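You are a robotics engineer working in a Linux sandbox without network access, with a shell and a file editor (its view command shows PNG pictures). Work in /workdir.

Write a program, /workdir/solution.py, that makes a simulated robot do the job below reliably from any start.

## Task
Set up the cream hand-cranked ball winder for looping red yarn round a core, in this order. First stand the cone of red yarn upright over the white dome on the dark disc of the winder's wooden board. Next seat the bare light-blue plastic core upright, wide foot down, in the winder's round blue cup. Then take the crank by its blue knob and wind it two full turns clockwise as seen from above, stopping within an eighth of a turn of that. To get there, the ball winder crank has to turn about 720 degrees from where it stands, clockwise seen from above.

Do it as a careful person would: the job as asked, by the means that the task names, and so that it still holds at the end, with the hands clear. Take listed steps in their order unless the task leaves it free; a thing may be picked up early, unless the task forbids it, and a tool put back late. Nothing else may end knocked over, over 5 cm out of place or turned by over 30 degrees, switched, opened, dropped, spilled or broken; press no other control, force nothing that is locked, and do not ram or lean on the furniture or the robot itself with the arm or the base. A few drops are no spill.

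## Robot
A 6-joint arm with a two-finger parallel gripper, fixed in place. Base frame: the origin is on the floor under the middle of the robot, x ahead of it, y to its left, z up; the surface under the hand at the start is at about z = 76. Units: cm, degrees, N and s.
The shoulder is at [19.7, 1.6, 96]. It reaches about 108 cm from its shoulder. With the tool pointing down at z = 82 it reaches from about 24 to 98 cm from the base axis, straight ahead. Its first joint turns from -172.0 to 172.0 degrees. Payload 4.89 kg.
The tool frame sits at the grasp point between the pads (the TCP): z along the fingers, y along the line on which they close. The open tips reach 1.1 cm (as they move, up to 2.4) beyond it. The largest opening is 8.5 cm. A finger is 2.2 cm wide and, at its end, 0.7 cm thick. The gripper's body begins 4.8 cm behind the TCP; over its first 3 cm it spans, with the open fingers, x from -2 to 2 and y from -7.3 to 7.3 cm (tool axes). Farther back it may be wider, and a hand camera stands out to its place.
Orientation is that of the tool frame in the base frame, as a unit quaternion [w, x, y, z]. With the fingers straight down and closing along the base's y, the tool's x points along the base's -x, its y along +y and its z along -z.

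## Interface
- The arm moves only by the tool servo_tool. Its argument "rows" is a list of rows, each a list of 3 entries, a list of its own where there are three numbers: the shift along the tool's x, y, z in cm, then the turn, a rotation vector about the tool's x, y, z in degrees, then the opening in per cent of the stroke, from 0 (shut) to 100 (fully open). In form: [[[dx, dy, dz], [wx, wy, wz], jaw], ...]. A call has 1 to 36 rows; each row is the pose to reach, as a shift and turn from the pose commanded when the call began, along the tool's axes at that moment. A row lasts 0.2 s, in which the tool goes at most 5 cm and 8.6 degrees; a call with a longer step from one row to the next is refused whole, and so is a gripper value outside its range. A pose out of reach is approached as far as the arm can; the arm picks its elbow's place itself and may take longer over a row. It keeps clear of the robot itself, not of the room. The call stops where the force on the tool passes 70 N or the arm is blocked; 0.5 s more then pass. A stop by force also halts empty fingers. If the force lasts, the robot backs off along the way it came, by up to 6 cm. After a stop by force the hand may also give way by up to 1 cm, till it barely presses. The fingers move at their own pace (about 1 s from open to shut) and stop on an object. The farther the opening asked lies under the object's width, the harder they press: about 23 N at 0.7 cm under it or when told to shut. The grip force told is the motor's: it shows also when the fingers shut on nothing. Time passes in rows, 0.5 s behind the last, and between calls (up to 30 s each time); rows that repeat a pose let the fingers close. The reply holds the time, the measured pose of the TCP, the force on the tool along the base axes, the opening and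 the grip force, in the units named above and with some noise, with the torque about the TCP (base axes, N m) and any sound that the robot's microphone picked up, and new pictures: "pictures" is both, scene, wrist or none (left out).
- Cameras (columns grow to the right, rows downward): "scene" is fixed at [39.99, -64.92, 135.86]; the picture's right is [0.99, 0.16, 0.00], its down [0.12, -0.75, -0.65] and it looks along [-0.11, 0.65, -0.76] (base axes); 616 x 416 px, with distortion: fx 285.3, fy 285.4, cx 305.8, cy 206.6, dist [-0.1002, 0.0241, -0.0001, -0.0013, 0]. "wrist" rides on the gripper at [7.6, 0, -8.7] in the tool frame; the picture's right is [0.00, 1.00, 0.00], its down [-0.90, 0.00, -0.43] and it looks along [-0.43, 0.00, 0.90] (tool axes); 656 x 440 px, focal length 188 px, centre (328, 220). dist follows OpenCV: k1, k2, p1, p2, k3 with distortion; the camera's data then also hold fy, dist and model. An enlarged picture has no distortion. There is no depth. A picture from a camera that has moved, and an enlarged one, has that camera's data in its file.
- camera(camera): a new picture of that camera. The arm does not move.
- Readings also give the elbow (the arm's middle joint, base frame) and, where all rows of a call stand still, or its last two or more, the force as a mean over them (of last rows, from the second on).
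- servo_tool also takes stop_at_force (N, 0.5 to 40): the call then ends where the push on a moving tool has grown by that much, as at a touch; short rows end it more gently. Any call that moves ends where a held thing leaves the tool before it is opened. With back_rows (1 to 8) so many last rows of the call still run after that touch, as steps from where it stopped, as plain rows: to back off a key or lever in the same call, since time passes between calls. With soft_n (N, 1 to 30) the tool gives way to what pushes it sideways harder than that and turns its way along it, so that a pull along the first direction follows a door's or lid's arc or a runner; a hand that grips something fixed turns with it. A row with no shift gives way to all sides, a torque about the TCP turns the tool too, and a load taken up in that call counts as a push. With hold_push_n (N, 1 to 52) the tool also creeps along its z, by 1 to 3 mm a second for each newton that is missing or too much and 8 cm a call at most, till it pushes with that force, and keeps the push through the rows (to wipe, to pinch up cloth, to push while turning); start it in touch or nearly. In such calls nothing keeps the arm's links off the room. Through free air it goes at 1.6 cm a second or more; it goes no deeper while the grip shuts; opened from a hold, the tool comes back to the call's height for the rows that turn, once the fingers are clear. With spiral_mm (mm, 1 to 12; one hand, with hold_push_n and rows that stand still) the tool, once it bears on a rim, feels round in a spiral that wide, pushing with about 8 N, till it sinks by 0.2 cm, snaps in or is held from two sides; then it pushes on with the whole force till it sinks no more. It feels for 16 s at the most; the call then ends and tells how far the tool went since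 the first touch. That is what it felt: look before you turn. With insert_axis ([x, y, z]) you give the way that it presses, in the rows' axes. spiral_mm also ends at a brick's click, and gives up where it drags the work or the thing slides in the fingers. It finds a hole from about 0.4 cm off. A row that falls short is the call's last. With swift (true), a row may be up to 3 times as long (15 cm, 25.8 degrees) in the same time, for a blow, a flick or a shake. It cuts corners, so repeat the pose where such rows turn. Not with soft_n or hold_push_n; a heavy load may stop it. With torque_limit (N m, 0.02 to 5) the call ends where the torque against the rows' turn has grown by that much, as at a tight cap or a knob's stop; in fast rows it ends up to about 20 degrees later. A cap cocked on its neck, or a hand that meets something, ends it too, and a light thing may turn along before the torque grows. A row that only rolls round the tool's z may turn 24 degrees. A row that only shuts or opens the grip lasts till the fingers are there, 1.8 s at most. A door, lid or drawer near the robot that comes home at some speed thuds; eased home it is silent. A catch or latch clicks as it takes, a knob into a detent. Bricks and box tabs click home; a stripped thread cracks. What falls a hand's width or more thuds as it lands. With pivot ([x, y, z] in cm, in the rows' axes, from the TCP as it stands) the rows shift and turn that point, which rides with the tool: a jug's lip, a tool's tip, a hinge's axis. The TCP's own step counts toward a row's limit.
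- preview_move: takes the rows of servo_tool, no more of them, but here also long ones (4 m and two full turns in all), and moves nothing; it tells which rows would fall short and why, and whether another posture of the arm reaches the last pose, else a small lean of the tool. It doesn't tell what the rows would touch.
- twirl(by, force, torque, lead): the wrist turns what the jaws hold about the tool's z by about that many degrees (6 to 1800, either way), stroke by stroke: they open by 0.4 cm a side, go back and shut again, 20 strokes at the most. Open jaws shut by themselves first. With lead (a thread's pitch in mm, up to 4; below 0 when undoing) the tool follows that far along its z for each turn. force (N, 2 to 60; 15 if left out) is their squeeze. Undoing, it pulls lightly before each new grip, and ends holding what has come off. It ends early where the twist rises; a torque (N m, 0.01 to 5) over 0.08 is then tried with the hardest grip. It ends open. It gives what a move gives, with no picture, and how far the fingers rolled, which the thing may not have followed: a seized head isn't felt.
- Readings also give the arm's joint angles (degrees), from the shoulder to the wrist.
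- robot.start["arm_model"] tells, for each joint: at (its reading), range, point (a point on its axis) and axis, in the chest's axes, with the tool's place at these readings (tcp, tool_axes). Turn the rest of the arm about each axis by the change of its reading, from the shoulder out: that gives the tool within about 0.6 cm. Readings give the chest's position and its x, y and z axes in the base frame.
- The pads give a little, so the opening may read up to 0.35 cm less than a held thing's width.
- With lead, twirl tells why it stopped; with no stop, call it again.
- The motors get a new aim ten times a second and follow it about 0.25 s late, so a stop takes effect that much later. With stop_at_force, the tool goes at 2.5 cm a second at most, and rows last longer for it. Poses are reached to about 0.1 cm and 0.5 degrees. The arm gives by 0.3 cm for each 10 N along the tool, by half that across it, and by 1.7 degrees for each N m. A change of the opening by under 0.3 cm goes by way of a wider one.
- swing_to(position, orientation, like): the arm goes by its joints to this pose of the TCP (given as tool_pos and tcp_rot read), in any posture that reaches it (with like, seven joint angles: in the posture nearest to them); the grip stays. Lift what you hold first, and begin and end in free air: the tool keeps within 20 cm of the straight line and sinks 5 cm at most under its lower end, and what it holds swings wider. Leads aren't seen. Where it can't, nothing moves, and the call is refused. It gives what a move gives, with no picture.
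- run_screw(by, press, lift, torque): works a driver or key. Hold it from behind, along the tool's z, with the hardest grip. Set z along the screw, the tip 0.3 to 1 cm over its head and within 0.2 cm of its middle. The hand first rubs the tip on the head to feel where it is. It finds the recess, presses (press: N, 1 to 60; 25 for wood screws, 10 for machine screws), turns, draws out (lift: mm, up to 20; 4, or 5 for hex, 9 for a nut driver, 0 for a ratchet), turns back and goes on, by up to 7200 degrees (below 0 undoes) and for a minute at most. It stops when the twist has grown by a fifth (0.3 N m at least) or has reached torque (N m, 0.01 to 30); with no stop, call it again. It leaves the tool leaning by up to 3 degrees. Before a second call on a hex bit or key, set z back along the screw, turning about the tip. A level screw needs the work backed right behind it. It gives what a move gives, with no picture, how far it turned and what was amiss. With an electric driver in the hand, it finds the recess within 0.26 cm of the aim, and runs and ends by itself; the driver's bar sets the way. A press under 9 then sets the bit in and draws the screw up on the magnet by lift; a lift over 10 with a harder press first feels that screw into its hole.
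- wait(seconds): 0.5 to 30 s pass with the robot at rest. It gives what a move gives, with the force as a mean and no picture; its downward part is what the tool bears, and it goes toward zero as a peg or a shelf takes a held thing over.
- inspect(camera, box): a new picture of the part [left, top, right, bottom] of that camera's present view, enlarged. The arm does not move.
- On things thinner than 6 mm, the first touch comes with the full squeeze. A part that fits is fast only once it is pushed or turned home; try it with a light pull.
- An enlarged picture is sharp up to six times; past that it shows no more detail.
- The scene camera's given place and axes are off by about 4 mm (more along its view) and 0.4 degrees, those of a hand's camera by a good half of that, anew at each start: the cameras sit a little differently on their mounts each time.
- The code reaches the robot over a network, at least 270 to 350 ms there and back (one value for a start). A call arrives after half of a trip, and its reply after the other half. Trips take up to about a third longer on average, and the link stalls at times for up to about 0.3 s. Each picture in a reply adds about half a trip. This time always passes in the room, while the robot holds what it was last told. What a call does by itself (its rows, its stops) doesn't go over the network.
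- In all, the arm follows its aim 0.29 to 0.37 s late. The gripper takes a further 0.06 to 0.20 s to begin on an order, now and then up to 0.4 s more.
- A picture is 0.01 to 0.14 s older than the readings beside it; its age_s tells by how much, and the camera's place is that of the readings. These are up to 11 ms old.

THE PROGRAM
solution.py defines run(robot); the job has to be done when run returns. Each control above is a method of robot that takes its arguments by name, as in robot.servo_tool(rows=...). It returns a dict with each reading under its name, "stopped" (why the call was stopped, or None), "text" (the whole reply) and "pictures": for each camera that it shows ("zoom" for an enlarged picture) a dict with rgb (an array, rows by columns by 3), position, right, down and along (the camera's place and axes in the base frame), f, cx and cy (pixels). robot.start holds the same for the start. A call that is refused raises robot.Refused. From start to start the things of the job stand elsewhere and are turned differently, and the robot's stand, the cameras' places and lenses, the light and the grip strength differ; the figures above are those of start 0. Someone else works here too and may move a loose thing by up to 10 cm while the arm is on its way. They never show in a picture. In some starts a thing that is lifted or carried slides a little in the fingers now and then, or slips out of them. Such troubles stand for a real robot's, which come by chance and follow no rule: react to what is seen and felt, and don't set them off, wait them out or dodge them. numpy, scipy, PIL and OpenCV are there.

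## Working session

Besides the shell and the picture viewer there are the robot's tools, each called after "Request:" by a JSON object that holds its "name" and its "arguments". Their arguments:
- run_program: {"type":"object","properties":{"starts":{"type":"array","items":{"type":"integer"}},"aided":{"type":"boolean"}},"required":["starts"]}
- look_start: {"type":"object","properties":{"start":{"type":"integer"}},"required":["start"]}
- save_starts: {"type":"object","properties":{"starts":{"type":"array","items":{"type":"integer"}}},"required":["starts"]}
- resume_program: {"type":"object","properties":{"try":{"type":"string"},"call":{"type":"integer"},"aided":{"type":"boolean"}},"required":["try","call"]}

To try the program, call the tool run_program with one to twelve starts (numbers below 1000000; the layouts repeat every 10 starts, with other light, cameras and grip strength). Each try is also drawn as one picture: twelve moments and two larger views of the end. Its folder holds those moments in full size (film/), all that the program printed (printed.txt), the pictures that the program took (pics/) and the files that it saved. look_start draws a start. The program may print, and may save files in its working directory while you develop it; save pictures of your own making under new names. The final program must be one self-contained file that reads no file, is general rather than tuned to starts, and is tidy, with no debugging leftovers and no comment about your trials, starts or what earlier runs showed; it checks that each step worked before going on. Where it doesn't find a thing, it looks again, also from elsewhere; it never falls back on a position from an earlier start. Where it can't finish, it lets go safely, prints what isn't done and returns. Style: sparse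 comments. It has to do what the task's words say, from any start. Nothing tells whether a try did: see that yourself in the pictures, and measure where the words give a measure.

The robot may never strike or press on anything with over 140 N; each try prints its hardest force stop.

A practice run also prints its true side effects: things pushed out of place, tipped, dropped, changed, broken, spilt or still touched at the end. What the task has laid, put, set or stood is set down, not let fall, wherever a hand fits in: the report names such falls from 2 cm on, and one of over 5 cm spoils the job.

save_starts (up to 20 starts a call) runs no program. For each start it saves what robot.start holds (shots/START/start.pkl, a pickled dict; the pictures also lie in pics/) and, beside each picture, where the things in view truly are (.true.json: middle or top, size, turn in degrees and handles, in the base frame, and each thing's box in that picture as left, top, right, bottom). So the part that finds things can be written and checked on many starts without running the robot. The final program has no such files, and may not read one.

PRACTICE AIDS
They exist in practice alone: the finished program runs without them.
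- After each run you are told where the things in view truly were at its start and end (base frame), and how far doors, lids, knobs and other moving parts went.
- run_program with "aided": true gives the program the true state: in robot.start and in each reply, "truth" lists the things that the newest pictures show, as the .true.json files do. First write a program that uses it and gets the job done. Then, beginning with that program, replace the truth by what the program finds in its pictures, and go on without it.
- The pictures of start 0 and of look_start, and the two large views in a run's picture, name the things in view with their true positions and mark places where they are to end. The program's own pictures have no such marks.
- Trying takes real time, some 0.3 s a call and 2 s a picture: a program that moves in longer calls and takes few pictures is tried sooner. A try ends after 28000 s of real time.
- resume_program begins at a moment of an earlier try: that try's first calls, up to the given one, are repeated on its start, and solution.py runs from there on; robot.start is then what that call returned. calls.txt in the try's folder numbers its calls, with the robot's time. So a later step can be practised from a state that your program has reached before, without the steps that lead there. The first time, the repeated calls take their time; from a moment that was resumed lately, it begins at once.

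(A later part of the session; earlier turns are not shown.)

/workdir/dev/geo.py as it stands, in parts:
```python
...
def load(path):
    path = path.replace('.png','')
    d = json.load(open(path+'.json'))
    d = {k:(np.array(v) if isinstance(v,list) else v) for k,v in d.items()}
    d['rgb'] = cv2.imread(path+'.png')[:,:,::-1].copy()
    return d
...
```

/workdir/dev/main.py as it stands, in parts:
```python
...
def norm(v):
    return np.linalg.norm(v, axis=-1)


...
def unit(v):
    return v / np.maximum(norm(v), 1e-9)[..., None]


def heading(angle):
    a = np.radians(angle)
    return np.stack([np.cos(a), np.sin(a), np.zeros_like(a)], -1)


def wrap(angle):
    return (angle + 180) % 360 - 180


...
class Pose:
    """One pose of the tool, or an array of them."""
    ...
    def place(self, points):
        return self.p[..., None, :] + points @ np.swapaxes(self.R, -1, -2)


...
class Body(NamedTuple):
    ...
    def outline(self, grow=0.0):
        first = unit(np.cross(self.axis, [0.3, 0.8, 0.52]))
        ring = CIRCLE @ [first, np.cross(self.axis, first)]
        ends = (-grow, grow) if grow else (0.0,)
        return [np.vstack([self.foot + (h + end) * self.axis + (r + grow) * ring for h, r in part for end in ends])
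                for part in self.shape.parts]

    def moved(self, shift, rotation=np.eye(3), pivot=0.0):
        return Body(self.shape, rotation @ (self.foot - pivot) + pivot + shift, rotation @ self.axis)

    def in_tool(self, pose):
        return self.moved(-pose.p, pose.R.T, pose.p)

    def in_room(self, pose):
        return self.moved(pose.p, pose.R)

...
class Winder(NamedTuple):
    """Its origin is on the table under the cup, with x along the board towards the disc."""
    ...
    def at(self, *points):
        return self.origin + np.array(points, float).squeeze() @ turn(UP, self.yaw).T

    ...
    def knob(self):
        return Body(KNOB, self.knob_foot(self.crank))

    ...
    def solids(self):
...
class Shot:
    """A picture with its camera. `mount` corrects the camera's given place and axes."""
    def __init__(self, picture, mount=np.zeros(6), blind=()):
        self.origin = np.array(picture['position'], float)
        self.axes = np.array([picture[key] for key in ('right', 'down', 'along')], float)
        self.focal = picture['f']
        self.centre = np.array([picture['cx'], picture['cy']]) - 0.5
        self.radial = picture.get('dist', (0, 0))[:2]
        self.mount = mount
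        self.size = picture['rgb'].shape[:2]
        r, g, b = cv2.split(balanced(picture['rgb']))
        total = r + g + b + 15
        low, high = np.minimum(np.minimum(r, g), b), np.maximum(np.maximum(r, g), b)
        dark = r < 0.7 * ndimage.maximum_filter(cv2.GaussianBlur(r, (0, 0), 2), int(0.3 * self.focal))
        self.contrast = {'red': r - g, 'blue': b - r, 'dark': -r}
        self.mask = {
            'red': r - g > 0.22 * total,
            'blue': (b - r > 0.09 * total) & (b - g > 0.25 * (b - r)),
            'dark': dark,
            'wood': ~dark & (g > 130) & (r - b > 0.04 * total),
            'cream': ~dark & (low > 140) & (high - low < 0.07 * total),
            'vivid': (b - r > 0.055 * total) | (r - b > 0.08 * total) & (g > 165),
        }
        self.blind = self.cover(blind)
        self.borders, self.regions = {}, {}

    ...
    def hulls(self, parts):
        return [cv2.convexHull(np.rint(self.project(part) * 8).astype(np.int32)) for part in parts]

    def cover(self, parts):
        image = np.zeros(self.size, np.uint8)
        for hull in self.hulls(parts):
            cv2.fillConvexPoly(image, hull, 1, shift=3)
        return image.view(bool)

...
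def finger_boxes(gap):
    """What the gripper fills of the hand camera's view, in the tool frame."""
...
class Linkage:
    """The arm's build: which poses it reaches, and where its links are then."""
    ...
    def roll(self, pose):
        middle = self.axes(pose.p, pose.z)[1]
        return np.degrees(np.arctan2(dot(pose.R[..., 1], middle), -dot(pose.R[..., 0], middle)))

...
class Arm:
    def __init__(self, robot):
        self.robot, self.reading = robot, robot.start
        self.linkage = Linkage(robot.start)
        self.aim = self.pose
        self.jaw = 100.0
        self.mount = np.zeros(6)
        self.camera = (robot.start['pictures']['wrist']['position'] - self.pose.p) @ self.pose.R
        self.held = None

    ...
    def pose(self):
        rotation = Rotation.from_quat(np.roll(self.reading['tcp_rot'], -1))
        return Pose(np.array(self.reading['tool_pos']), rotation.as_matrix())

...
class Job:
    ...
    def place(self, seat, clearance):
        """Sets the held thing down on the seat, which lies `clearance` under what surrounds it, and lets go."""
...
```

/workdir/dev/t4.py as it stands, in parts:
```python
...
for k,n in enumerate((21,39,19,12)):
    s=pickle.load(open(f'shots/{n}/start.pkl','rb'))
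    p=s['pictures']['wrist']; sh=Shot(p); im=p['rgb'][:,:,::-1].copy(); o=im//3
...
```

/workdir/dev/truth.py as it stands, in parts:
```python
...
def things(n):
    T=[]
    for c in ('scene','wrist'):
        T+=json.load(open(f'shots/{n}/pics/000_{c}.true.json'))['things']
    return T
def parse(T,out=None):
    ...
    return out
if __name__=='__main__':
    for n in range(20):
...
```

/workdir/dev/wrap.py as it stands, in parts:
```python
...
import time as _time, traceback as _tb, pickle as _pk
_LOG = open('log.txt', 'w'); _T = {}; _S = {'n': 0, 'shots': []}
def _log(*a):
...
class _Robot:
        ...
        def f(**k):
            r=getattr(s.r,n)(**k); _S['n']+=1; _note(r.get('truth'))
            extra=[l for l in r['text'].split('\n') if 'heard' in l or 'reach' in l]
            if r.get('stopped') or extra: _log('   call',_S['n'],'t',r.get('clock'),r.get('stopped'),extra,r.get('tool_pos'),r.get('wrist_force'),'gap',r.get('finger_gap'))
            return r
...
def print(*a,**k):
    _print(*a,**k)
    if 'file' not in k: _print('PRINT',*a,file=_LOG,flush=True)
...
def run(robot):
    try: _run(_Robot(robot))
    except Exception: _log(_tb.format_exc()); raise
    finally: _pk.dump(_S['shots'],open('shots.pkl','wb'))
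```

Request:
{"name": "run_program", "arguments": {"starts": [7], "aided": true}}

```text
start 7: the program crashed; ended at 0 s after 0 calls; force stops 0; side effects: none; picture: runs/007_start7/film.png
truly, at the start (base frame, cm): small yarn cone middle [39.2, -33.0, 84.7], turned -58.0 degrees; ball winder cone seat top [69.6, -25.8, 77.8], turned 135.0 degrees; ball winder core middle [93.3, -30.5, 80.7], turned 93.0 degrees; ball winder chuck top [59.5, -18.5, 81.4], turned 135.0 degrees; ball winder crank middle [65.1, -2.8, 82.3], turned to 0.0 degrees (shut 0.0, open 360.0); ball winder guide arm middle [49.5, -12.7, 86.8], turned to 0.0 degrees (shut 0.0, open 75.0); ball winder chuck middle [59.5, -18.5, 81.1], turned to 0.0 degrees (shut 0.0, open 360.0); small yarn cone middle [58.7, -40.3, 84.7], turned 135.0 degrees
truly, at the end (base frame, cm): small yarn cone middle [39.2, -33.0, 84.7], turned -58.0 degrees; ball winder cone seat top [69.6, -25.8, 77.8], turned 135.0 degrees; ball winder core middle [93.3, -30.5, 80.7], turned 93.0 degrees; ball winder chuck top [59.5, -18.5, 81.4], turned 135.0 degrees; ball winder crank middle [65.1, -2.8, 82.3], turned to 0.0 degrees (shut 0.0, open 360.0); ball winder guide arm middle [49.5, -12.7, 86.8], turned to 0.0 degrees (shut 0.0, open 75.0); ball winder chuck middle [59.5, -18.5, 81.1], turned to 0.0 degrees (shut 0.0, open 360.0); small yarn cone middle [58.7, -40.3, 84.7], turned 135.0 degrees
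truly, parts that move: ball winder crank turns from 0 (shut) to 360 (open) degrees: 0 at the start, 0 to 0 on the way, 0 at the end; ball winder guide arm turns from 0 (shut) to 75 (open) degrees: 0 at the start, 0 to 0 on the way, 0 at the end; ball winder chuck turns from 0 (shut) to 360 (open) degrees: 0 at the start, 0 to 0 on the way, 0 at the end
Traceback (most recent call last):
  File "solution.py", line 1125, in run
    try: _run(_Robot(robot))
         ~~~~^^^^^^^^^^^^^^^
  File "solution.py", line 1044, in run
    job.survey()
    ~~~~~~~~~~^^
  File "solution.py", line 768, in survey
    wide = self.look_at(self.winder.at((2, 5, 5)))
  File "solution.py", line 1087, in g
    t0=_time.process_time(); r = f(self, *a, **k); after(self, r, _time.process_time()-t0, *a, **k); return r
                                 ~^^^^^^^^^^^^^^^
  File "solution.py", line 743, in look_at
    self.travel(poses[cost.argmin()], space)
    ~~~~~~~~~~~^^^^^^^^^^^^^^^^^^^^^^^^^^^^^
  File "solution.py", line 728, in travel
    arm.glide(*space.route(arm.aim, end, hand_balls(arm.gap), self.winder.origin[2] + 22))
               ~~~~~~~~~~~^^^^^^^^^^^^^^^^^^^^^^^^^^^^^^^^^^^^^^^^^^^^^^^^^^^^^^^^^^^^^^^
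  File "solution.py", line 1087, in g
    t0=_time.process_time(); r = f(self, *a, **k); after(self, r, _time.process_time()-t0, *a, **k); return r
                                 ~^^^^^^^^^^^^^^^
  File "solution.py", line 581, in route
    via = self.linkage.blend(start, end, first.p + share[..., None] * (last.p - first.p) + aside, share)
  File "solution.py", line 515, in blend
    return Pose(p, np.stack([x, np.cross(z, x), z], -1))
                   ~~~~~~~~^^^^^^^^^^^^^^^^^^^^^^^^^^^^
ValueError: all input arrays must have the same shape
```

```bash
cd /workdir; python - <<'E'
s=open('dev/main.py').read()
s=s.replace("return Pose(p, np.stack([x, np.cross(z, x), z], -1))","return Pose(p, np.stack(np.broadcast_arrays(x, np.cross(z, x), z), -1))")
open('dev/main.py','w').write(s)
E
cat > dev/fake.py <<'E'
"""Kinematic stand-in robot with a flat-colour renderer, to shake out code paths offline."""
import sys,pickle,time,os; sys.path.insert(0,'dev')
import numpy as np, cv2
from scipy.spatial.transform import Rotation
import main as M, truth
class Refused(Exception): pass
class Fake:
    Refused=Refused
    def __init__(s,n,hook=None):
        st=pickle.load(open(f'shots/{n}/start.pkl','rb')); t={}
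        for k in range(n%10,40,10): truth.parse(truth.things(k),t)
        s.t=t; s.w=M.Winder(np.append(t['cup'][:2],76),t['yaw']-180,t['yaw']-90); s.c0=s.w.crank
        s.b={sh:M.Body(sh,np.append(t[k][:2],76)) for sh,k in ((M.RED_CONE,'red'),(M.BLUE_CONE,'blue'),(M.CORE,'core'))}
        s.pose=M.Pose(np.array(st['tool_pos']),Rotation.from_quat(np.roll(st['tcp_rot'],-1)).as_matrix()); s.gap=8.5; s.held=None; s.knob=False; s.clock=0; s.hook=hook
        s.L=M.Linkage(st); s.start=dict(st); s.start['pictures']=dict(st['pictures'],wrist=s.pic()); s.start['truth']=s.truth()
    def truth(s):
        T=[dict(name='ball winder chuck',top=s.w.core_seat,yaw=s.t['yaw']),dict(name='ball winder cone seat',top=s.w.cone_seat),dict(name='ball winder crank',handles=[s.w.knob.centre],now=s.c0-s.w.crank)]
        for sh,b in s.b.items(): T.append(dict(name='ball winder core' if sh==M.CORE else 'small yarn cone',centre=b.centre,tilt=round(b.tilt),yaw=s.t['yaw']+(20 if sh==M.RED_CONE else 0)))
        return T
    def pic(s,box=None):
        R=s.pose.R; al=R@M.unit(np.array([-.43,0,.9])); p=dict(position=s.pose.p+R@[7.6,0,-8.7],right=R[:,1],down=np.cross(al,R[:,1]),along=al,f=188.,cx=328.,cy=220.)
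        W,H=656,440
        if box:
            k=min(656/(box[2]-box[0]),440/(box[3]-box[1])); p.update(f=188*k,cx=(328-box[0])*k,cy=(220-box[1])*k); W,H=int((box[2]-box[0])*k),int((box[3]-box[1])*k)
        im=np.full((H,W,3),100,np.uint8); p['rgb']=im; sh=M.Shot(p); so=s.w.solids()
        blue=(85,115,160)
        items=[([so[0]],(215,185,125)),([so[5]],(90,90,90)),([so[6]],(235,232,225)),([so[1]],(235,232,225)),([so[2]],(235,232,225)),([so[4]],blue)]
        bs=sorted([s.w.knob,*s.b.values()],key=lambda b:-M.norm(b.centre-p['position']))
        items+=[(b.outline(),(200,70,40) if b.shape==M.RED_CONE else blue) for b in bs]
        for parts,col in items:
            for h in sh.hulls(parts): cv2.fillConvexPoly(im,h,col,cv2.LINE_8,3)
        im[sh.cover([s.pose.place(b) for b in M.finger_boxes(s.gap+.6)])]=25
        return p
    def reply(s,stopped=None,pictures=None):
        r=dict(stopped=stopped,text='',clock=round(s.clock,1),tool_pos=s.pose.p.tolist(),tcp_rot=np.roll(Rotation.from_matrix(s.pose.R).as_quat(),1).tolist(),finger_gap=s.gap,grasp_force=0,wrist_force=[0,0,0],truth=s.truth())
        if pictures: r['pictures']={'wrist':s.pic()}
        return r
    def floor(s,b):
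        for seat in (s.w.cone_seat,s.w.core_seat):
            if M.norm((b.foot-seat)[:2])<.5: return seat[2]
        return 76
    def servo_tool(s,rows,pictures=None,stop_at_force=None):
        assert 0<len(rows)<=36
        p0=s.pose
        for d,w,j in rows:
            n=M.Pose(p0.p+p0.R@d,p0.R@Rotation.from_rotvec(w,degrees=True).as_matrix()); s.clock+=.2
            assert M.norm(n.p-s.pose.p)<=5 and np.degrees(Rotation.from_matrix(n.R.T@s.pose.R).magnitude())<=8.6
            assert abs(s.L.roll(n)-s.L.roll(s.pose))<30
            s.pose=n
            if j>0: s.gap=.085*j; s.held=None; s.knob=False
            elif not s.held and not s.knob:
                s.gap=0
                for sh,b in s.b.items():
                    if M.norm(b.foot+b.axis*sh.grip-n.p)<2: s.held=b.in_tool(n); s.gap=sh.width
                if M.norm(s.w.knob.centre-n.p)<2: s.knob=True; s.gap=2.3
            if s.knob:
                a=n.p-s.w.at((-7.2,11.5,0)); s.w=s.w._replace(crank=s.w.crank+M.wrap(np.degrees(np.arctan2(a[1],a[0]))-s.w.crank))
            if s.held:
                b=s.b[s.held.shape]=s.held.in_room(n)
                if stop_at_force and b.foot[2]<s.floor(b): return s.reply('the force on the tool changed by as much as was asked')
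            if s.hook and s.hook(s): s.held=None; s.gap=0; return s.reply('the held thing left the tool')
        return s.reply(None,pictures)
    def inspect(s,camera,box): return dict(s.reply(),pictures={'zoom':s.pic(box)})
    def wait(s,seconds): return s.reply()
def lying(shape,xy,az):
    r0,r1=(4.29,3.1) if shape.length>12 else (2.88,1.6)
    ax=M.unit(M.heading(az)-M.UP*(r0-r1)/(15 if shape.length>12 else 8.2)); b=M.Body(shape,np.append(xy,0)-ax*shape.length/2,ax)
    return b.moved(M.UP*(76-np.vstack(b.outline())[:,2].min()))
def go(n,hook=None):
    g={}; src=open('dev/main.py').read()+open('dev/wrap.py').read().replace("'log.txt'","'/tmp/log.txt'").replace("'shots.pkl'","'/tmp/shots.pkl'")
    exec(compile(src,'sol','exec'),g); f=Fake(n,hook); t=time.time(); g['run'](f)
    print(n,'cone',np.round(f.b[M.RED_CONE].foot-f.w.cone_seat,2),'core',np.round(f.b[M.CORE].foot-f.w.core_seat,2),'crank',round(f.c0-f.w.crank),'clock',round(f.clock),'cpu',round(time.time()-t))
if __name__=='__main__':
    for n in sys.argv[1:]: go(int(n))
E
python dev/fake.py 7 2>&1 | tail -8; cat /tmp/log.txt | cut -c1-220
```

```text
Trying again: the red cone does not stay in place.
Trying again: there is no way within reach.
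Trying again: the core is not where it was.
Done: the crank has turned 720 degrees.
7 cone [-0.01  0.01 -0.25] core [ 0.01  0.01 -0.03] crank 720 clock 258 cpu 36
  route [56.0, -8.0, 114.0] [[56.0, -8.0, 114.0], [56.0, -8.0, 114.0], [58.0, -14.0, 114.0], [60.0, -15.0, 104.0]] cpu 0.2
look_at [65.0, -17.0, 81.0] from [60.0, -15.0, 104.0] az=160 lean=24 shot 1 call 2 cpu 0.4
  route [60.0, -15.0, 104.0] [[60.0, -15.0, 104.0], [61.0, -15.0, 104.0], [70.0, -17.0, 104.0], [70.0, -17.0, 104.0]] cpu 0.2
look_at [65.0, -17.0, 81.0] from [70.0, -17.0, 104.0] az=-0 lean=24 shot 3 call 5 cpu 0.5
  route [70.0, -17.0, 104.0] [[70.0, -17.0, 104.0], [70.0, -17.0, 104.0], [64.0, -22.0, 104.0], [64.0, -22.0, 104.0]] cpu 0.2
look_at [65.0, -17.0, 81.0] from [64.0, -22.0, 104.0] az=-100 lean=24 shot 5 call 9 cpu 0.6
winder True cup [-0.01, 0.0, 0.08] seat [-0.0, 0.02, 0.08] knob [0.01, -0.03, 0.08] mount [0.02, -0.03, -0.03, 0.0, -0.02, -0.03] scores [0.99, 0.99] cpu 1.9
locate blue cone [1, 3, 5] blue cone c=[58.7, -40.2, 84.8] tilt=0.0 ERR=[0.01, 0.06, 0.08] truetilt=0 [0.99, 0.99, 0.69, 0.68] cpu 0.6
locate red cone [1, 3, 5] red cone c=[36.0, -33.3, 77.0] tilt=51.5 ERR=[-3.21, -0.3, -7.71] truetilt=0 [0.78, 0.63, 0.52, 0.51] cpu 0.4
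locate core [1, 3, 5] core c=[93.2, -30.5, 80.8] tilt=0.0 ERR=[-0.1, 0.02, 0.08] truetilt=0 [0.98, 0.98, 0.78, 0.74] cpu 0.7
locate red cone [1, 3, 5] red cone c=[36.0, -33.3, 77.0] tilt=51.5 ERR=[-3.21, -0.3, -7.71] truetilt=0 [0.78, 0.78, 0.63, 0.52] cpu 0.4
hold [39.8, -31.7, 80.3] az=-157 lean=28 cpu 0.2
  route [64.0, -22.0, 104.0] [[64.0, -22.0, 104.0], [55.0, -26.0, 104.0], [45.0, -29.0, 104.0], [42.0, -31.0, 89.0]] cpu 0.1
recheck call 12 red cone c=[38.7, -34.8, 77.9] tilt=72.9 ERR=[-0.49, -1.76, -6.84] truetilt=0 [0.79, 0.72] cpu 0.2
hold [43.5, -33.0, 79.4] az=-160 lean=39 cpu 0.2
  route [42.0, -31.0, 89.0] [[44.0, -30.0, 97.0], [44.0, -30.0, 97.0], [49.0, -31.0, 97.0], [46.0, -32.0, 88.0]] cpu 0.1
recheck call 14 red cone c=[35.6, -35.7, 78.0] tilt=74.3 ERR=[-3.64, -2.71, -6.73] truetilt=0 [0.78, 0.74] cpu 0.2
hold [40.1, -33.4, 79.4] az=-154 lean=40 cpu 0.2
  route [46.0, -32.0, 88.0] [[49.0, -31.0, 96.0], [49.0, -31.0, 96.0], [46.0, -31.0, 96.0], [43.0, -32.0, 88.0]] cpu 0.1
recheck call 16 red cone c=[36.4, -36.7, 78.3] tilt=78.2 ERR=[-2.8, -3.71, -6.38] truetilt=0 [0.78, 0.77] cpu 0.2
hold [40.3, -33.3, 79.4] az=-139 lean=33 cpu 0.2
  route [43.0, -32.0, 88.0] [[46.0, -31.0, 96.0], [46.0, -31.0, 96.0], [44.0, -30.0, 96.0], [42.0, -32.0, 88.0]] cpu 0.1
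recheck call 18 red cone c=[35.8, -33.7, 78.4] tilt=84.3 ERR=[-3.38, -0.7, -6.29] truetilt=0 [0.79, 0.7] cpu 0.2
hold [39.6, -30.0, 78.9] az=-136 lean=28 cpu 0.2
  route [42.0, -32.0, 88.0] [[44.0, -30.0, 96.0], [44.0, -30.0, 96.0], [43.0, -27.0, 96.0], [41.0, -28.0, 88.0]] cpu 0.1
recheck call 20 red cone c=[38.4, -37.5, 78.8] tilt=91.4 ERR=[-0.79, -4.51, -5.9] truetilt=0 [0.78, 0.7] cpu 0.4
hold [42.5, -34.1, 78.7] az=-140 lean=35 cpu 0.4
  route [41.0, -28.0, 88.0] [[43.0, -27.0, 98.0], [43.0, -27.0, 98.0], [47.0, -30.0, 98.0], [45.0, -32.0, 88.0]] cpu 0.1
recheck call 22 red cone c=[35.7, -35.9, 78.8] tilt=93.9 ERR=[-3.45, -2.94, -5.85] truetilt=0 [0.78, 0.77] cpu 0.3
hold [40.4, -33.4, 78.5] az=-151 lean=38 cpu 0.5
  route [45.0, -32.0, 88.0] [[47.0, -30.0, 98.0], [47.0, -30.0, 98.0], [46.0, -30.0, 98.0], [43.0, -32.0, 87.0]] cpu 0.1
recheck call 24 red cone c=[34.6, -34.6, 79.5] tilt=101.7 ERR=[-4.58, -1.61, -5.22] truetilt=0 [0.78, 0.76] cpu 0.2
hold [39.5, -33.0, 78.4] az=-162 lean=46 cpu 0.3
  route [43.0, -32.0, 87.0] [[46.0, -30.0, 97.0], [46.0, -30.0, 97.0], [47.0, -30.0, 97.0], [43.0, -32.0, 87.0]] cpu 0.1
recheck call 26 red cone c=[34.6, -34.5, 81.2] tilt=108.7 ERR=[-4.56, -1.53, -3.51] truetilt=0 [0.79, 0.79] cpu 0.2
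PRINT Trying again: the red cone does not stay in place.
  route [48.0, -30.0, 99.0] [[51.0, -29.0, 108.0], [51.0, -29.0, 108.0], [52.0, -30.0, 108.0], [52.0, -30.0, 108.0]] cpu 0.1
look_at [48.0, -30.0, 85.0] from [52.0, -30.0, 108.0] az=-180 lean=0 shot 15 call 30 cpu 0.3
  route [52.0, -30.0, 108.0] [[52.0, -30.0, 108.0], [52.0, -30.0, 108.0], [53.0, -30.0, 108.0], [53.0, -30.0, 108.0]] cpu 0.1
look_at [48.0, -30.0, 85.0] from [53.0, -30.0, 108.0] az=0 lean=24 shot 16 call 32 cpu 0.5
locate red cone [15, 16] red cone c=[39.2, -33.0, 84.8] tilt=0.0 ERR=[0.04, 0.01, 0.08] truetilt=0 [0.98, 0.98, 0.78, 0.77] cpu 0.7
hold [39.2, -33.0, 90.1] az=-30 lean=0 cpu 0.2
  route [53.0, -30.0, 108.0] [[53.0, -30.0, 108.0], [52.0, -30.0, 108.0], [39.0, -33.0, 108.0], [39.0, -33.0, 99.0]] cpu 0.1
recheck call 34 red cone c=[39.2, -33.0, 84.8] tilt=0.0 ERR=[0.02, -0.0, 0.09] truetilt=0 [0.99, 0.99] cpu 0.2
recheck call 37 red cone c=[39.2, -33.0, 84.8] tilt=0.0 ERR=[0.04, -0.01, 0.07] truetilt=0 [0.99, 0.99] cpu 0.2
picked call 38 gap 6.5 0 held [0.03, 0.0, 14.02] [-0.0, -0.0, -1.0]
load call 41 [-0.02, -0.0, 14.05] [0.003, -0.0, -1.0] red cone c=[39.2, -33.0, 87.2] tilt=0.2 ERR=[0.03, -0.01, 0.03] truetilt=0 [1.0] gap 6.5
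setting [69.5, -25.7, 91.9] az=-0 lean=0
  route [39.0, -33.0, 93.0] [[39.0, -33.0, 97.0], [41.0, -33.0, 97.0], [61.0, -29.0, 97.0], [61.0, -29.0, 97.0]] cpu 0.2
load call 44 [-0.0, 0.01, 14.06] [0.001, -0.001, -1.0] red cone c=[61.1, -28.8, 92.0] tilt=0.1 ERR=[0.02, 0.01, 0.03] truetilt=0 [1.0] gap 6.5
setting [69.6, -25.7, 91.9] az=-0 lean=0
  route [61.0, -29.0, 97.0] [[61.0, -29.0, 97.0], [64.0, -28.0, 97.0], [70.0, -26.0, 97.0], [70.0, -26.0, 97.0]] cpu 0.2
   call 48 t 68.8 the force on the tool changed by as much as was asked [] [69.56482626537104, -25.70943654529874, 91.63423234092033] [0, 0, 0] gap 6.5
release call 48 foot [69.58, -25.7, 77.58] F [0, 0, 0] t 68.8
  route [70.0, -26.0, 101.0] [[70.0, -26.0, 110.0], [69.0, -26.0, 110.0], [65.0, -26.0, 110.0], [65.0, -26.0, 110.0]] cpu 0.1
look_at [70.0, -26.0, 87.0] from [65.0, -26.0, 110.0] az=-0 lean=0 shot 23 call 52 cpu 0.3
  route [65.0, -26.0, 110.0] [[65.0, -26.0, 110.0], [65.0, -26.0, 110.0], [64.0, -26.0, 110.0], [64.0, -26.0, 110.0]] cpu 0.1
look_at [70.0, -26.0, 87.0] from [64.0, -26.0, 110.0] az=180 lean=24 shot 24 call 54 cpu 0.4
locate red cone [23, 24] red cone c=[69.5, -25.7, 86.5] tilt=0.3 ERR=[-0.05, 0.0, 0.23] truetilt=0 [0.98, 0.98, 0.98, 0.72] cpu 0.6
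locate core [23, 24] core c=[93.2, -30.5, 80.8] tilt=0.0 ERR=[-0.12, 0.01, 0.08] truetilt=0 [0.97, 0.97, 0.89, 0.88] cpu 0.7
hold [93.2, -30.5, 83.4] az=-165 lean=8 cpu 0.3
PRINT Trying again: there is no way within reach.
  route [64.0, -26.0, 111.0] [[64.0, -26.0, 111.0], [63.0, -26.0, 111.0], [57.0, -26.0, 111.0], [59.0, -26.0, 104.0]] cpu 0.1
look_at [64.0, -26.0, 81.0] from [59.0, -26.0, 104.0] az=180 lean=24 shot 25 call 60 cpu 0.3
  route [59.0, -26.0, 104.0] [[59.0, -26.0, 104.0], [60.0, -26.0, 104.0], [69.0, -26.0, 104.0], [69.0, -26.0, 104.0]] cpu 0.1
look_at [64.0, -26.0, 81.0] from [69.0, -26.0, 104.0] az=-0 lean=24 shot 26 call 62 cpu 0.4
locate core [25, 26] core c=[106.3, -32.2, 75.4] tilt=80.0 ERR=[12.99, -1.68, -5.37] truetilt=0 [0.81, 0.76, 0.65, 0.5] cpu 0.5
hold [103.8, -32.1, 75.8] az=-2 lean=35 cpu 0.3
  route [69.0, -26.0, 104.0] [[69.0, -26.0, 104.0], [72.0, -26.0, 104.0], [95.0, -32.0, 104.0], [101.0, -32.0, 85.0]] cpu 0.1
recheck call 65 None [0.32, 0.0] cpu 0.2
PRINT Trying again: the core is not where it was.
  route [97.0, -32.0, 97.0] [[96.0, -32.0, 100.0], [95.0, -32.0, 100.0], [84.0, -32.0, 100.0], [84.0, -32.0, 100.0]] cpu 0.1
look_at [97.0, -32.0, 81.0] from [84.0, -32.0, 100.0] az=-0 lean=24 shot 28 call 70 cpu 0.4
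  route [84.0, -32.0, 100.0] [[83.0, -32.0, 104.0], [84.0, -32.0, 104.0], [93.0, -28.0, 104.0], [93.0, -28.0, 104.0]] cpu 0.1
look_at [97.0, -32.0, 81.0] from [93.0, -28.0, 104.0] az=140 lean=24 shot 29 call 72 cpu 0.4
locate core [28, 29] core c=[93.3, -30.5, 80.8] tilt=0.0 ERR=[-0.02, 0.01, 0.08] truetilt=0 [0.97, 0.97, 0.79, 0.75] cpu 0.8
hold [93.3, -30.5, 83.4] az=45 lean=45 cpu 0.3
  route [93.0, -28.0, 104.0] [[93.0, -28.0, 104.0], [90.0, -32.0, 104.0], [87.0, -36.0, 104.0], [91.0, -33.0, 92.0]] cpu 0.1
recheck call 75 core c=[93.3, -30.5, 80.8] tilt=0.0 ERR=[-0.03, -0.02, 0.08] truetilt=0 [0.99, 0.99] cpu 0.2
recheck call 78 core c=[93.3, -30.5, 80.8] tilt=0.0 ERR=[-0.03, -0.01, 0.09] truetilt=0 [0.98, 0.98] cpu 0.2
picked call 79 gap 3.4 0 held [-5.16, 0.0, 5.16] [0.708, -0.0, -0.707]
load call 82 [-5.16, -0.0, 5.19] [0.706, -0.0, -0.708] core c=[92.5, -31.2, 83.3] tilt=0.1 ERR=[-0.03, -0.01, 0.06] truetilt=0 [0.99] gap 3.4
setting [59.5, -18.5, 88.8] az=45 lean=45
  route [93.0, -31.0, 86.0] [[85.0, -39.0, 113.0], [73.0, -29.0, 113.0], [61.0, -19.0, 113.0], [66.0, -13.0, 93.0]] cpu 0.2
load call 86 [-5.18, -0.01, 5.2] [0.707, -0.0, -0.707] core c=[66.4, -12.7, 90.2] tilt=0.0 ERR=[-0.03, -0.01, 0.05] truetilt=0 [0.99] gap 3.4
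setting [59.5, -18.5, 88.8] az=45 lean=45
  route [66.0, -13.0, 93.0] [[66.0, -13.0, 93.0], [60.0, -18.0, 93.0], [59.0, -19.0, 93.0], [59.0, -19.0, 93.0]] cpu 0.2
   call 90 t 130.4 the force on the tool changed by as much as was asked [] [59.48612808822437, -18.51110377557975, 88.74852377722087] [0, 0, 0] gap 3.4
release call 90 foot [59.49, -18.5, 81.41] F [0, 0, 0] t 130.4
  route [57.0, -21.0, 98.0] [[53.0, -25.0, 109.0], [54.0, -24.0, 109.0], [57.0, -22.0, 109.0], [57.0, -22.0, 109.0]] cpu 0.1
look_at [59.0, -18.0, 86.0] from [57.0, -22.0, 109.0] az=60 lean=0 shot 36 call 94 cpu 0.3
  route [57.0, -22.0, 109.0] [[57.0, -22.0, 109.0], [57.0, -22.0, 109.0], [57.0, -23.0, 109.0], [57.0, -23.0, 109.0]] cpu 0.1
look_at [59.0, -18.0, 86.0] from [57.0, -23.0, 109.0] az=-120 lean=24 shot 37 call 96 cpu 0.3
locate core [36, 37] None [0.23, 0.22, 0.21, 0.21] cpu 0.5
  route [57.0, -23.0, 109.0] [[57.0, -23.0, 109.0], [57.0, -23.0, 109.0], [54.0, -17.0, 109.0], [54.0, -17.0, 109.0]] cpu 0.1
look_at [59.0, -18.0, 86.0] from [54.0, -17.0, 109.0] az=160 lean=24 shot 38 call 98 cpu 0.5
locate core [36, 37, 38] None [0.44, 0.23, 0.21, 0.2] cpu 0.6
  route [54.0, -17.0, 109.0] [[54.0, -17.0, 109.0], [57.0, -19.0, 109.0], [75.0, -37.0, 109.0], [75.0, -37.0, 103.0]] cpu 0.1
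look_at [79.0, -38.0, 80.0] from [75.0, -37.0, 103.0] az=-20 lean=0 shot 39 call 100 cpu 0.4
locate core [37, 38, 39] None [0.44, 0.32, 0.26, 0.24] cpu 0.6
  route [75.0, -37.0, 103.0] [[75.0, -37.0, 103.0], [76.0, -34.0, 103.0], [79.0, -8.0, 103.0], [79.0, -9.0, 99.0]] cpu 0.1
look_at [86.0, -21.0, 80.0] from [79.0, -9.0, 99.0] az=-60 lean=24 shot 40 call 103 cpu 0.4
locate core [38, 39, 40] None [0.63, 0.61, 0.32, 0.26] cpu 0.6
  route [79.0, -9.0, 99.0] [[79.0, -8.0, 103.0], [64.0, -46.0, 103.0], [63.0, -50.0, 103.0], [63.0, -50.0, 103.0]] cpu 0.1
look_at [62.0, -45.0, 80.0] from [63.0, -50.0, 103.0] az=-80 lean=24 shot 41 call 105 cpu 0.4
locate core [39, 40, 41] core c=[59.6, -18.4, 86.2] tilt=1.0 ERR=[0.07, 0.07, 0.07] truetilt=0 [0.94, 0.91, 0.84, 0.83] cpu 0.6
crank call 107 44.2 expected 44.4 now 0.0 cpu 0.1
stroke [44.0, -186.0] az=-136 lean=0 roll [-59.0, 165.0]
  route [63.0, -50.0, 103.0] [[63.0, -50.0, 103.0], [63.0, -45.0, 103.0], [66.0, -2.0, 103.0], [66.0, -2.0, 94.0]] cpu 0.1
crank call 115 174.2 expected -185.7 now 230.77511535664172 cpu 0.2
stroke [-186.0, -361.0] az=174 lean=0 roll [-14.0, 163.0]
  route [58.0, -5.0, 94.0] [[58.0, -5.0, 98.0], [58.0, -5.0, 98.0], [58.0, -5.0, 98.0], [58.0, -5.0, 94.0]] cpu 0.1
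crank call 122 -0.8 expected -360.8 now 405.6855180912299 cpu 0.2
stroke [-361.0, -546.0] az=179 lean=0 roll [-17.0, 165.0]
  route [68.0, -5.0, 94.0] [[68.0, -5.0, 98.0], [68.0, -5.0, 98.0], [68.0, -5.0, 98.0], [68.0, -5.0, 94.0]] cpu 0.1
crank call 130 174.2 expected -545.7 now 590.7235210602969 cpu 0.2
stroke [-546.0, -676.0] az=174 lean=0 roll [-15.0, 121.0]
  route [58.0, -5.0, 94.0] [[58.0, -5.0, 98.0], [58.0, -5.0, 98.0], [58.0, -5.0, 98.0], [58.0, -5.0, 94.0]] cpu 0.1
crank call 137 44.4 expected -675.6 now 720.3457629526108 cpu 0.1
  route [66.0, -2.0, 94.0] [[66.0, -2.0, 110.0], [67.0, -4.0, 110.0], [74.0, -22.0, 110.0], [74.0, -22.0, 110.0]] cpu 0.1
look_at [70.0, -26.0, 87.0] from [74.0, -22.0, 110.0] az=40 lean=24 shot 47 call 139 cpu 0.4
  route [74.0, -22.0, 110.0] [[74.0, -22.0, 110.0], [73.0, -23.0, 110.0], [65.0, -29.0, 110.0], [65.0, -29.0, 110.0]] cpu 0.1
look_at [70.0, -26.0, 87.0] from [65.0, -29.0, 110.0] az=-140 lean=24 shot 48 call 141 cpu 0.4
locate red cone [47, 48] red cone c=[69.6, -25.7, 86.4] tilt=0.1 ERR=[0.01, 0.0, 0.14] truetilt=0 [0.99, 0.99, 0.99, 0.78] cpu 0.5
locate core [47, 48] None [0.56, 0.56, 0.53, 0.38] cpu 0.5
  route [65.0, -29.0, 110.0] [[65.0, -29.0, 110.0], [65.0, -28.0, 110.0], [57.0, -14.0, 110.0], [57.0, -14.0, 109.0]] cpu 0.1
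look_at [59.0, -18.0, 86.0] from [57.0, -14.0, 109.0] az=120 lean=24 shot 49 call 143 cpu 0.4
locate core [47, 48, 49] core c=[59.6, -18.5, 86.3] tilt=1.4 ERR=[0.11, 0.01, 0.21] truetilt=0 [0.76, 0.75, 0.72, 0.27] cpu 0.6
PRINT Done: the crank has turned 720 degrees.
```

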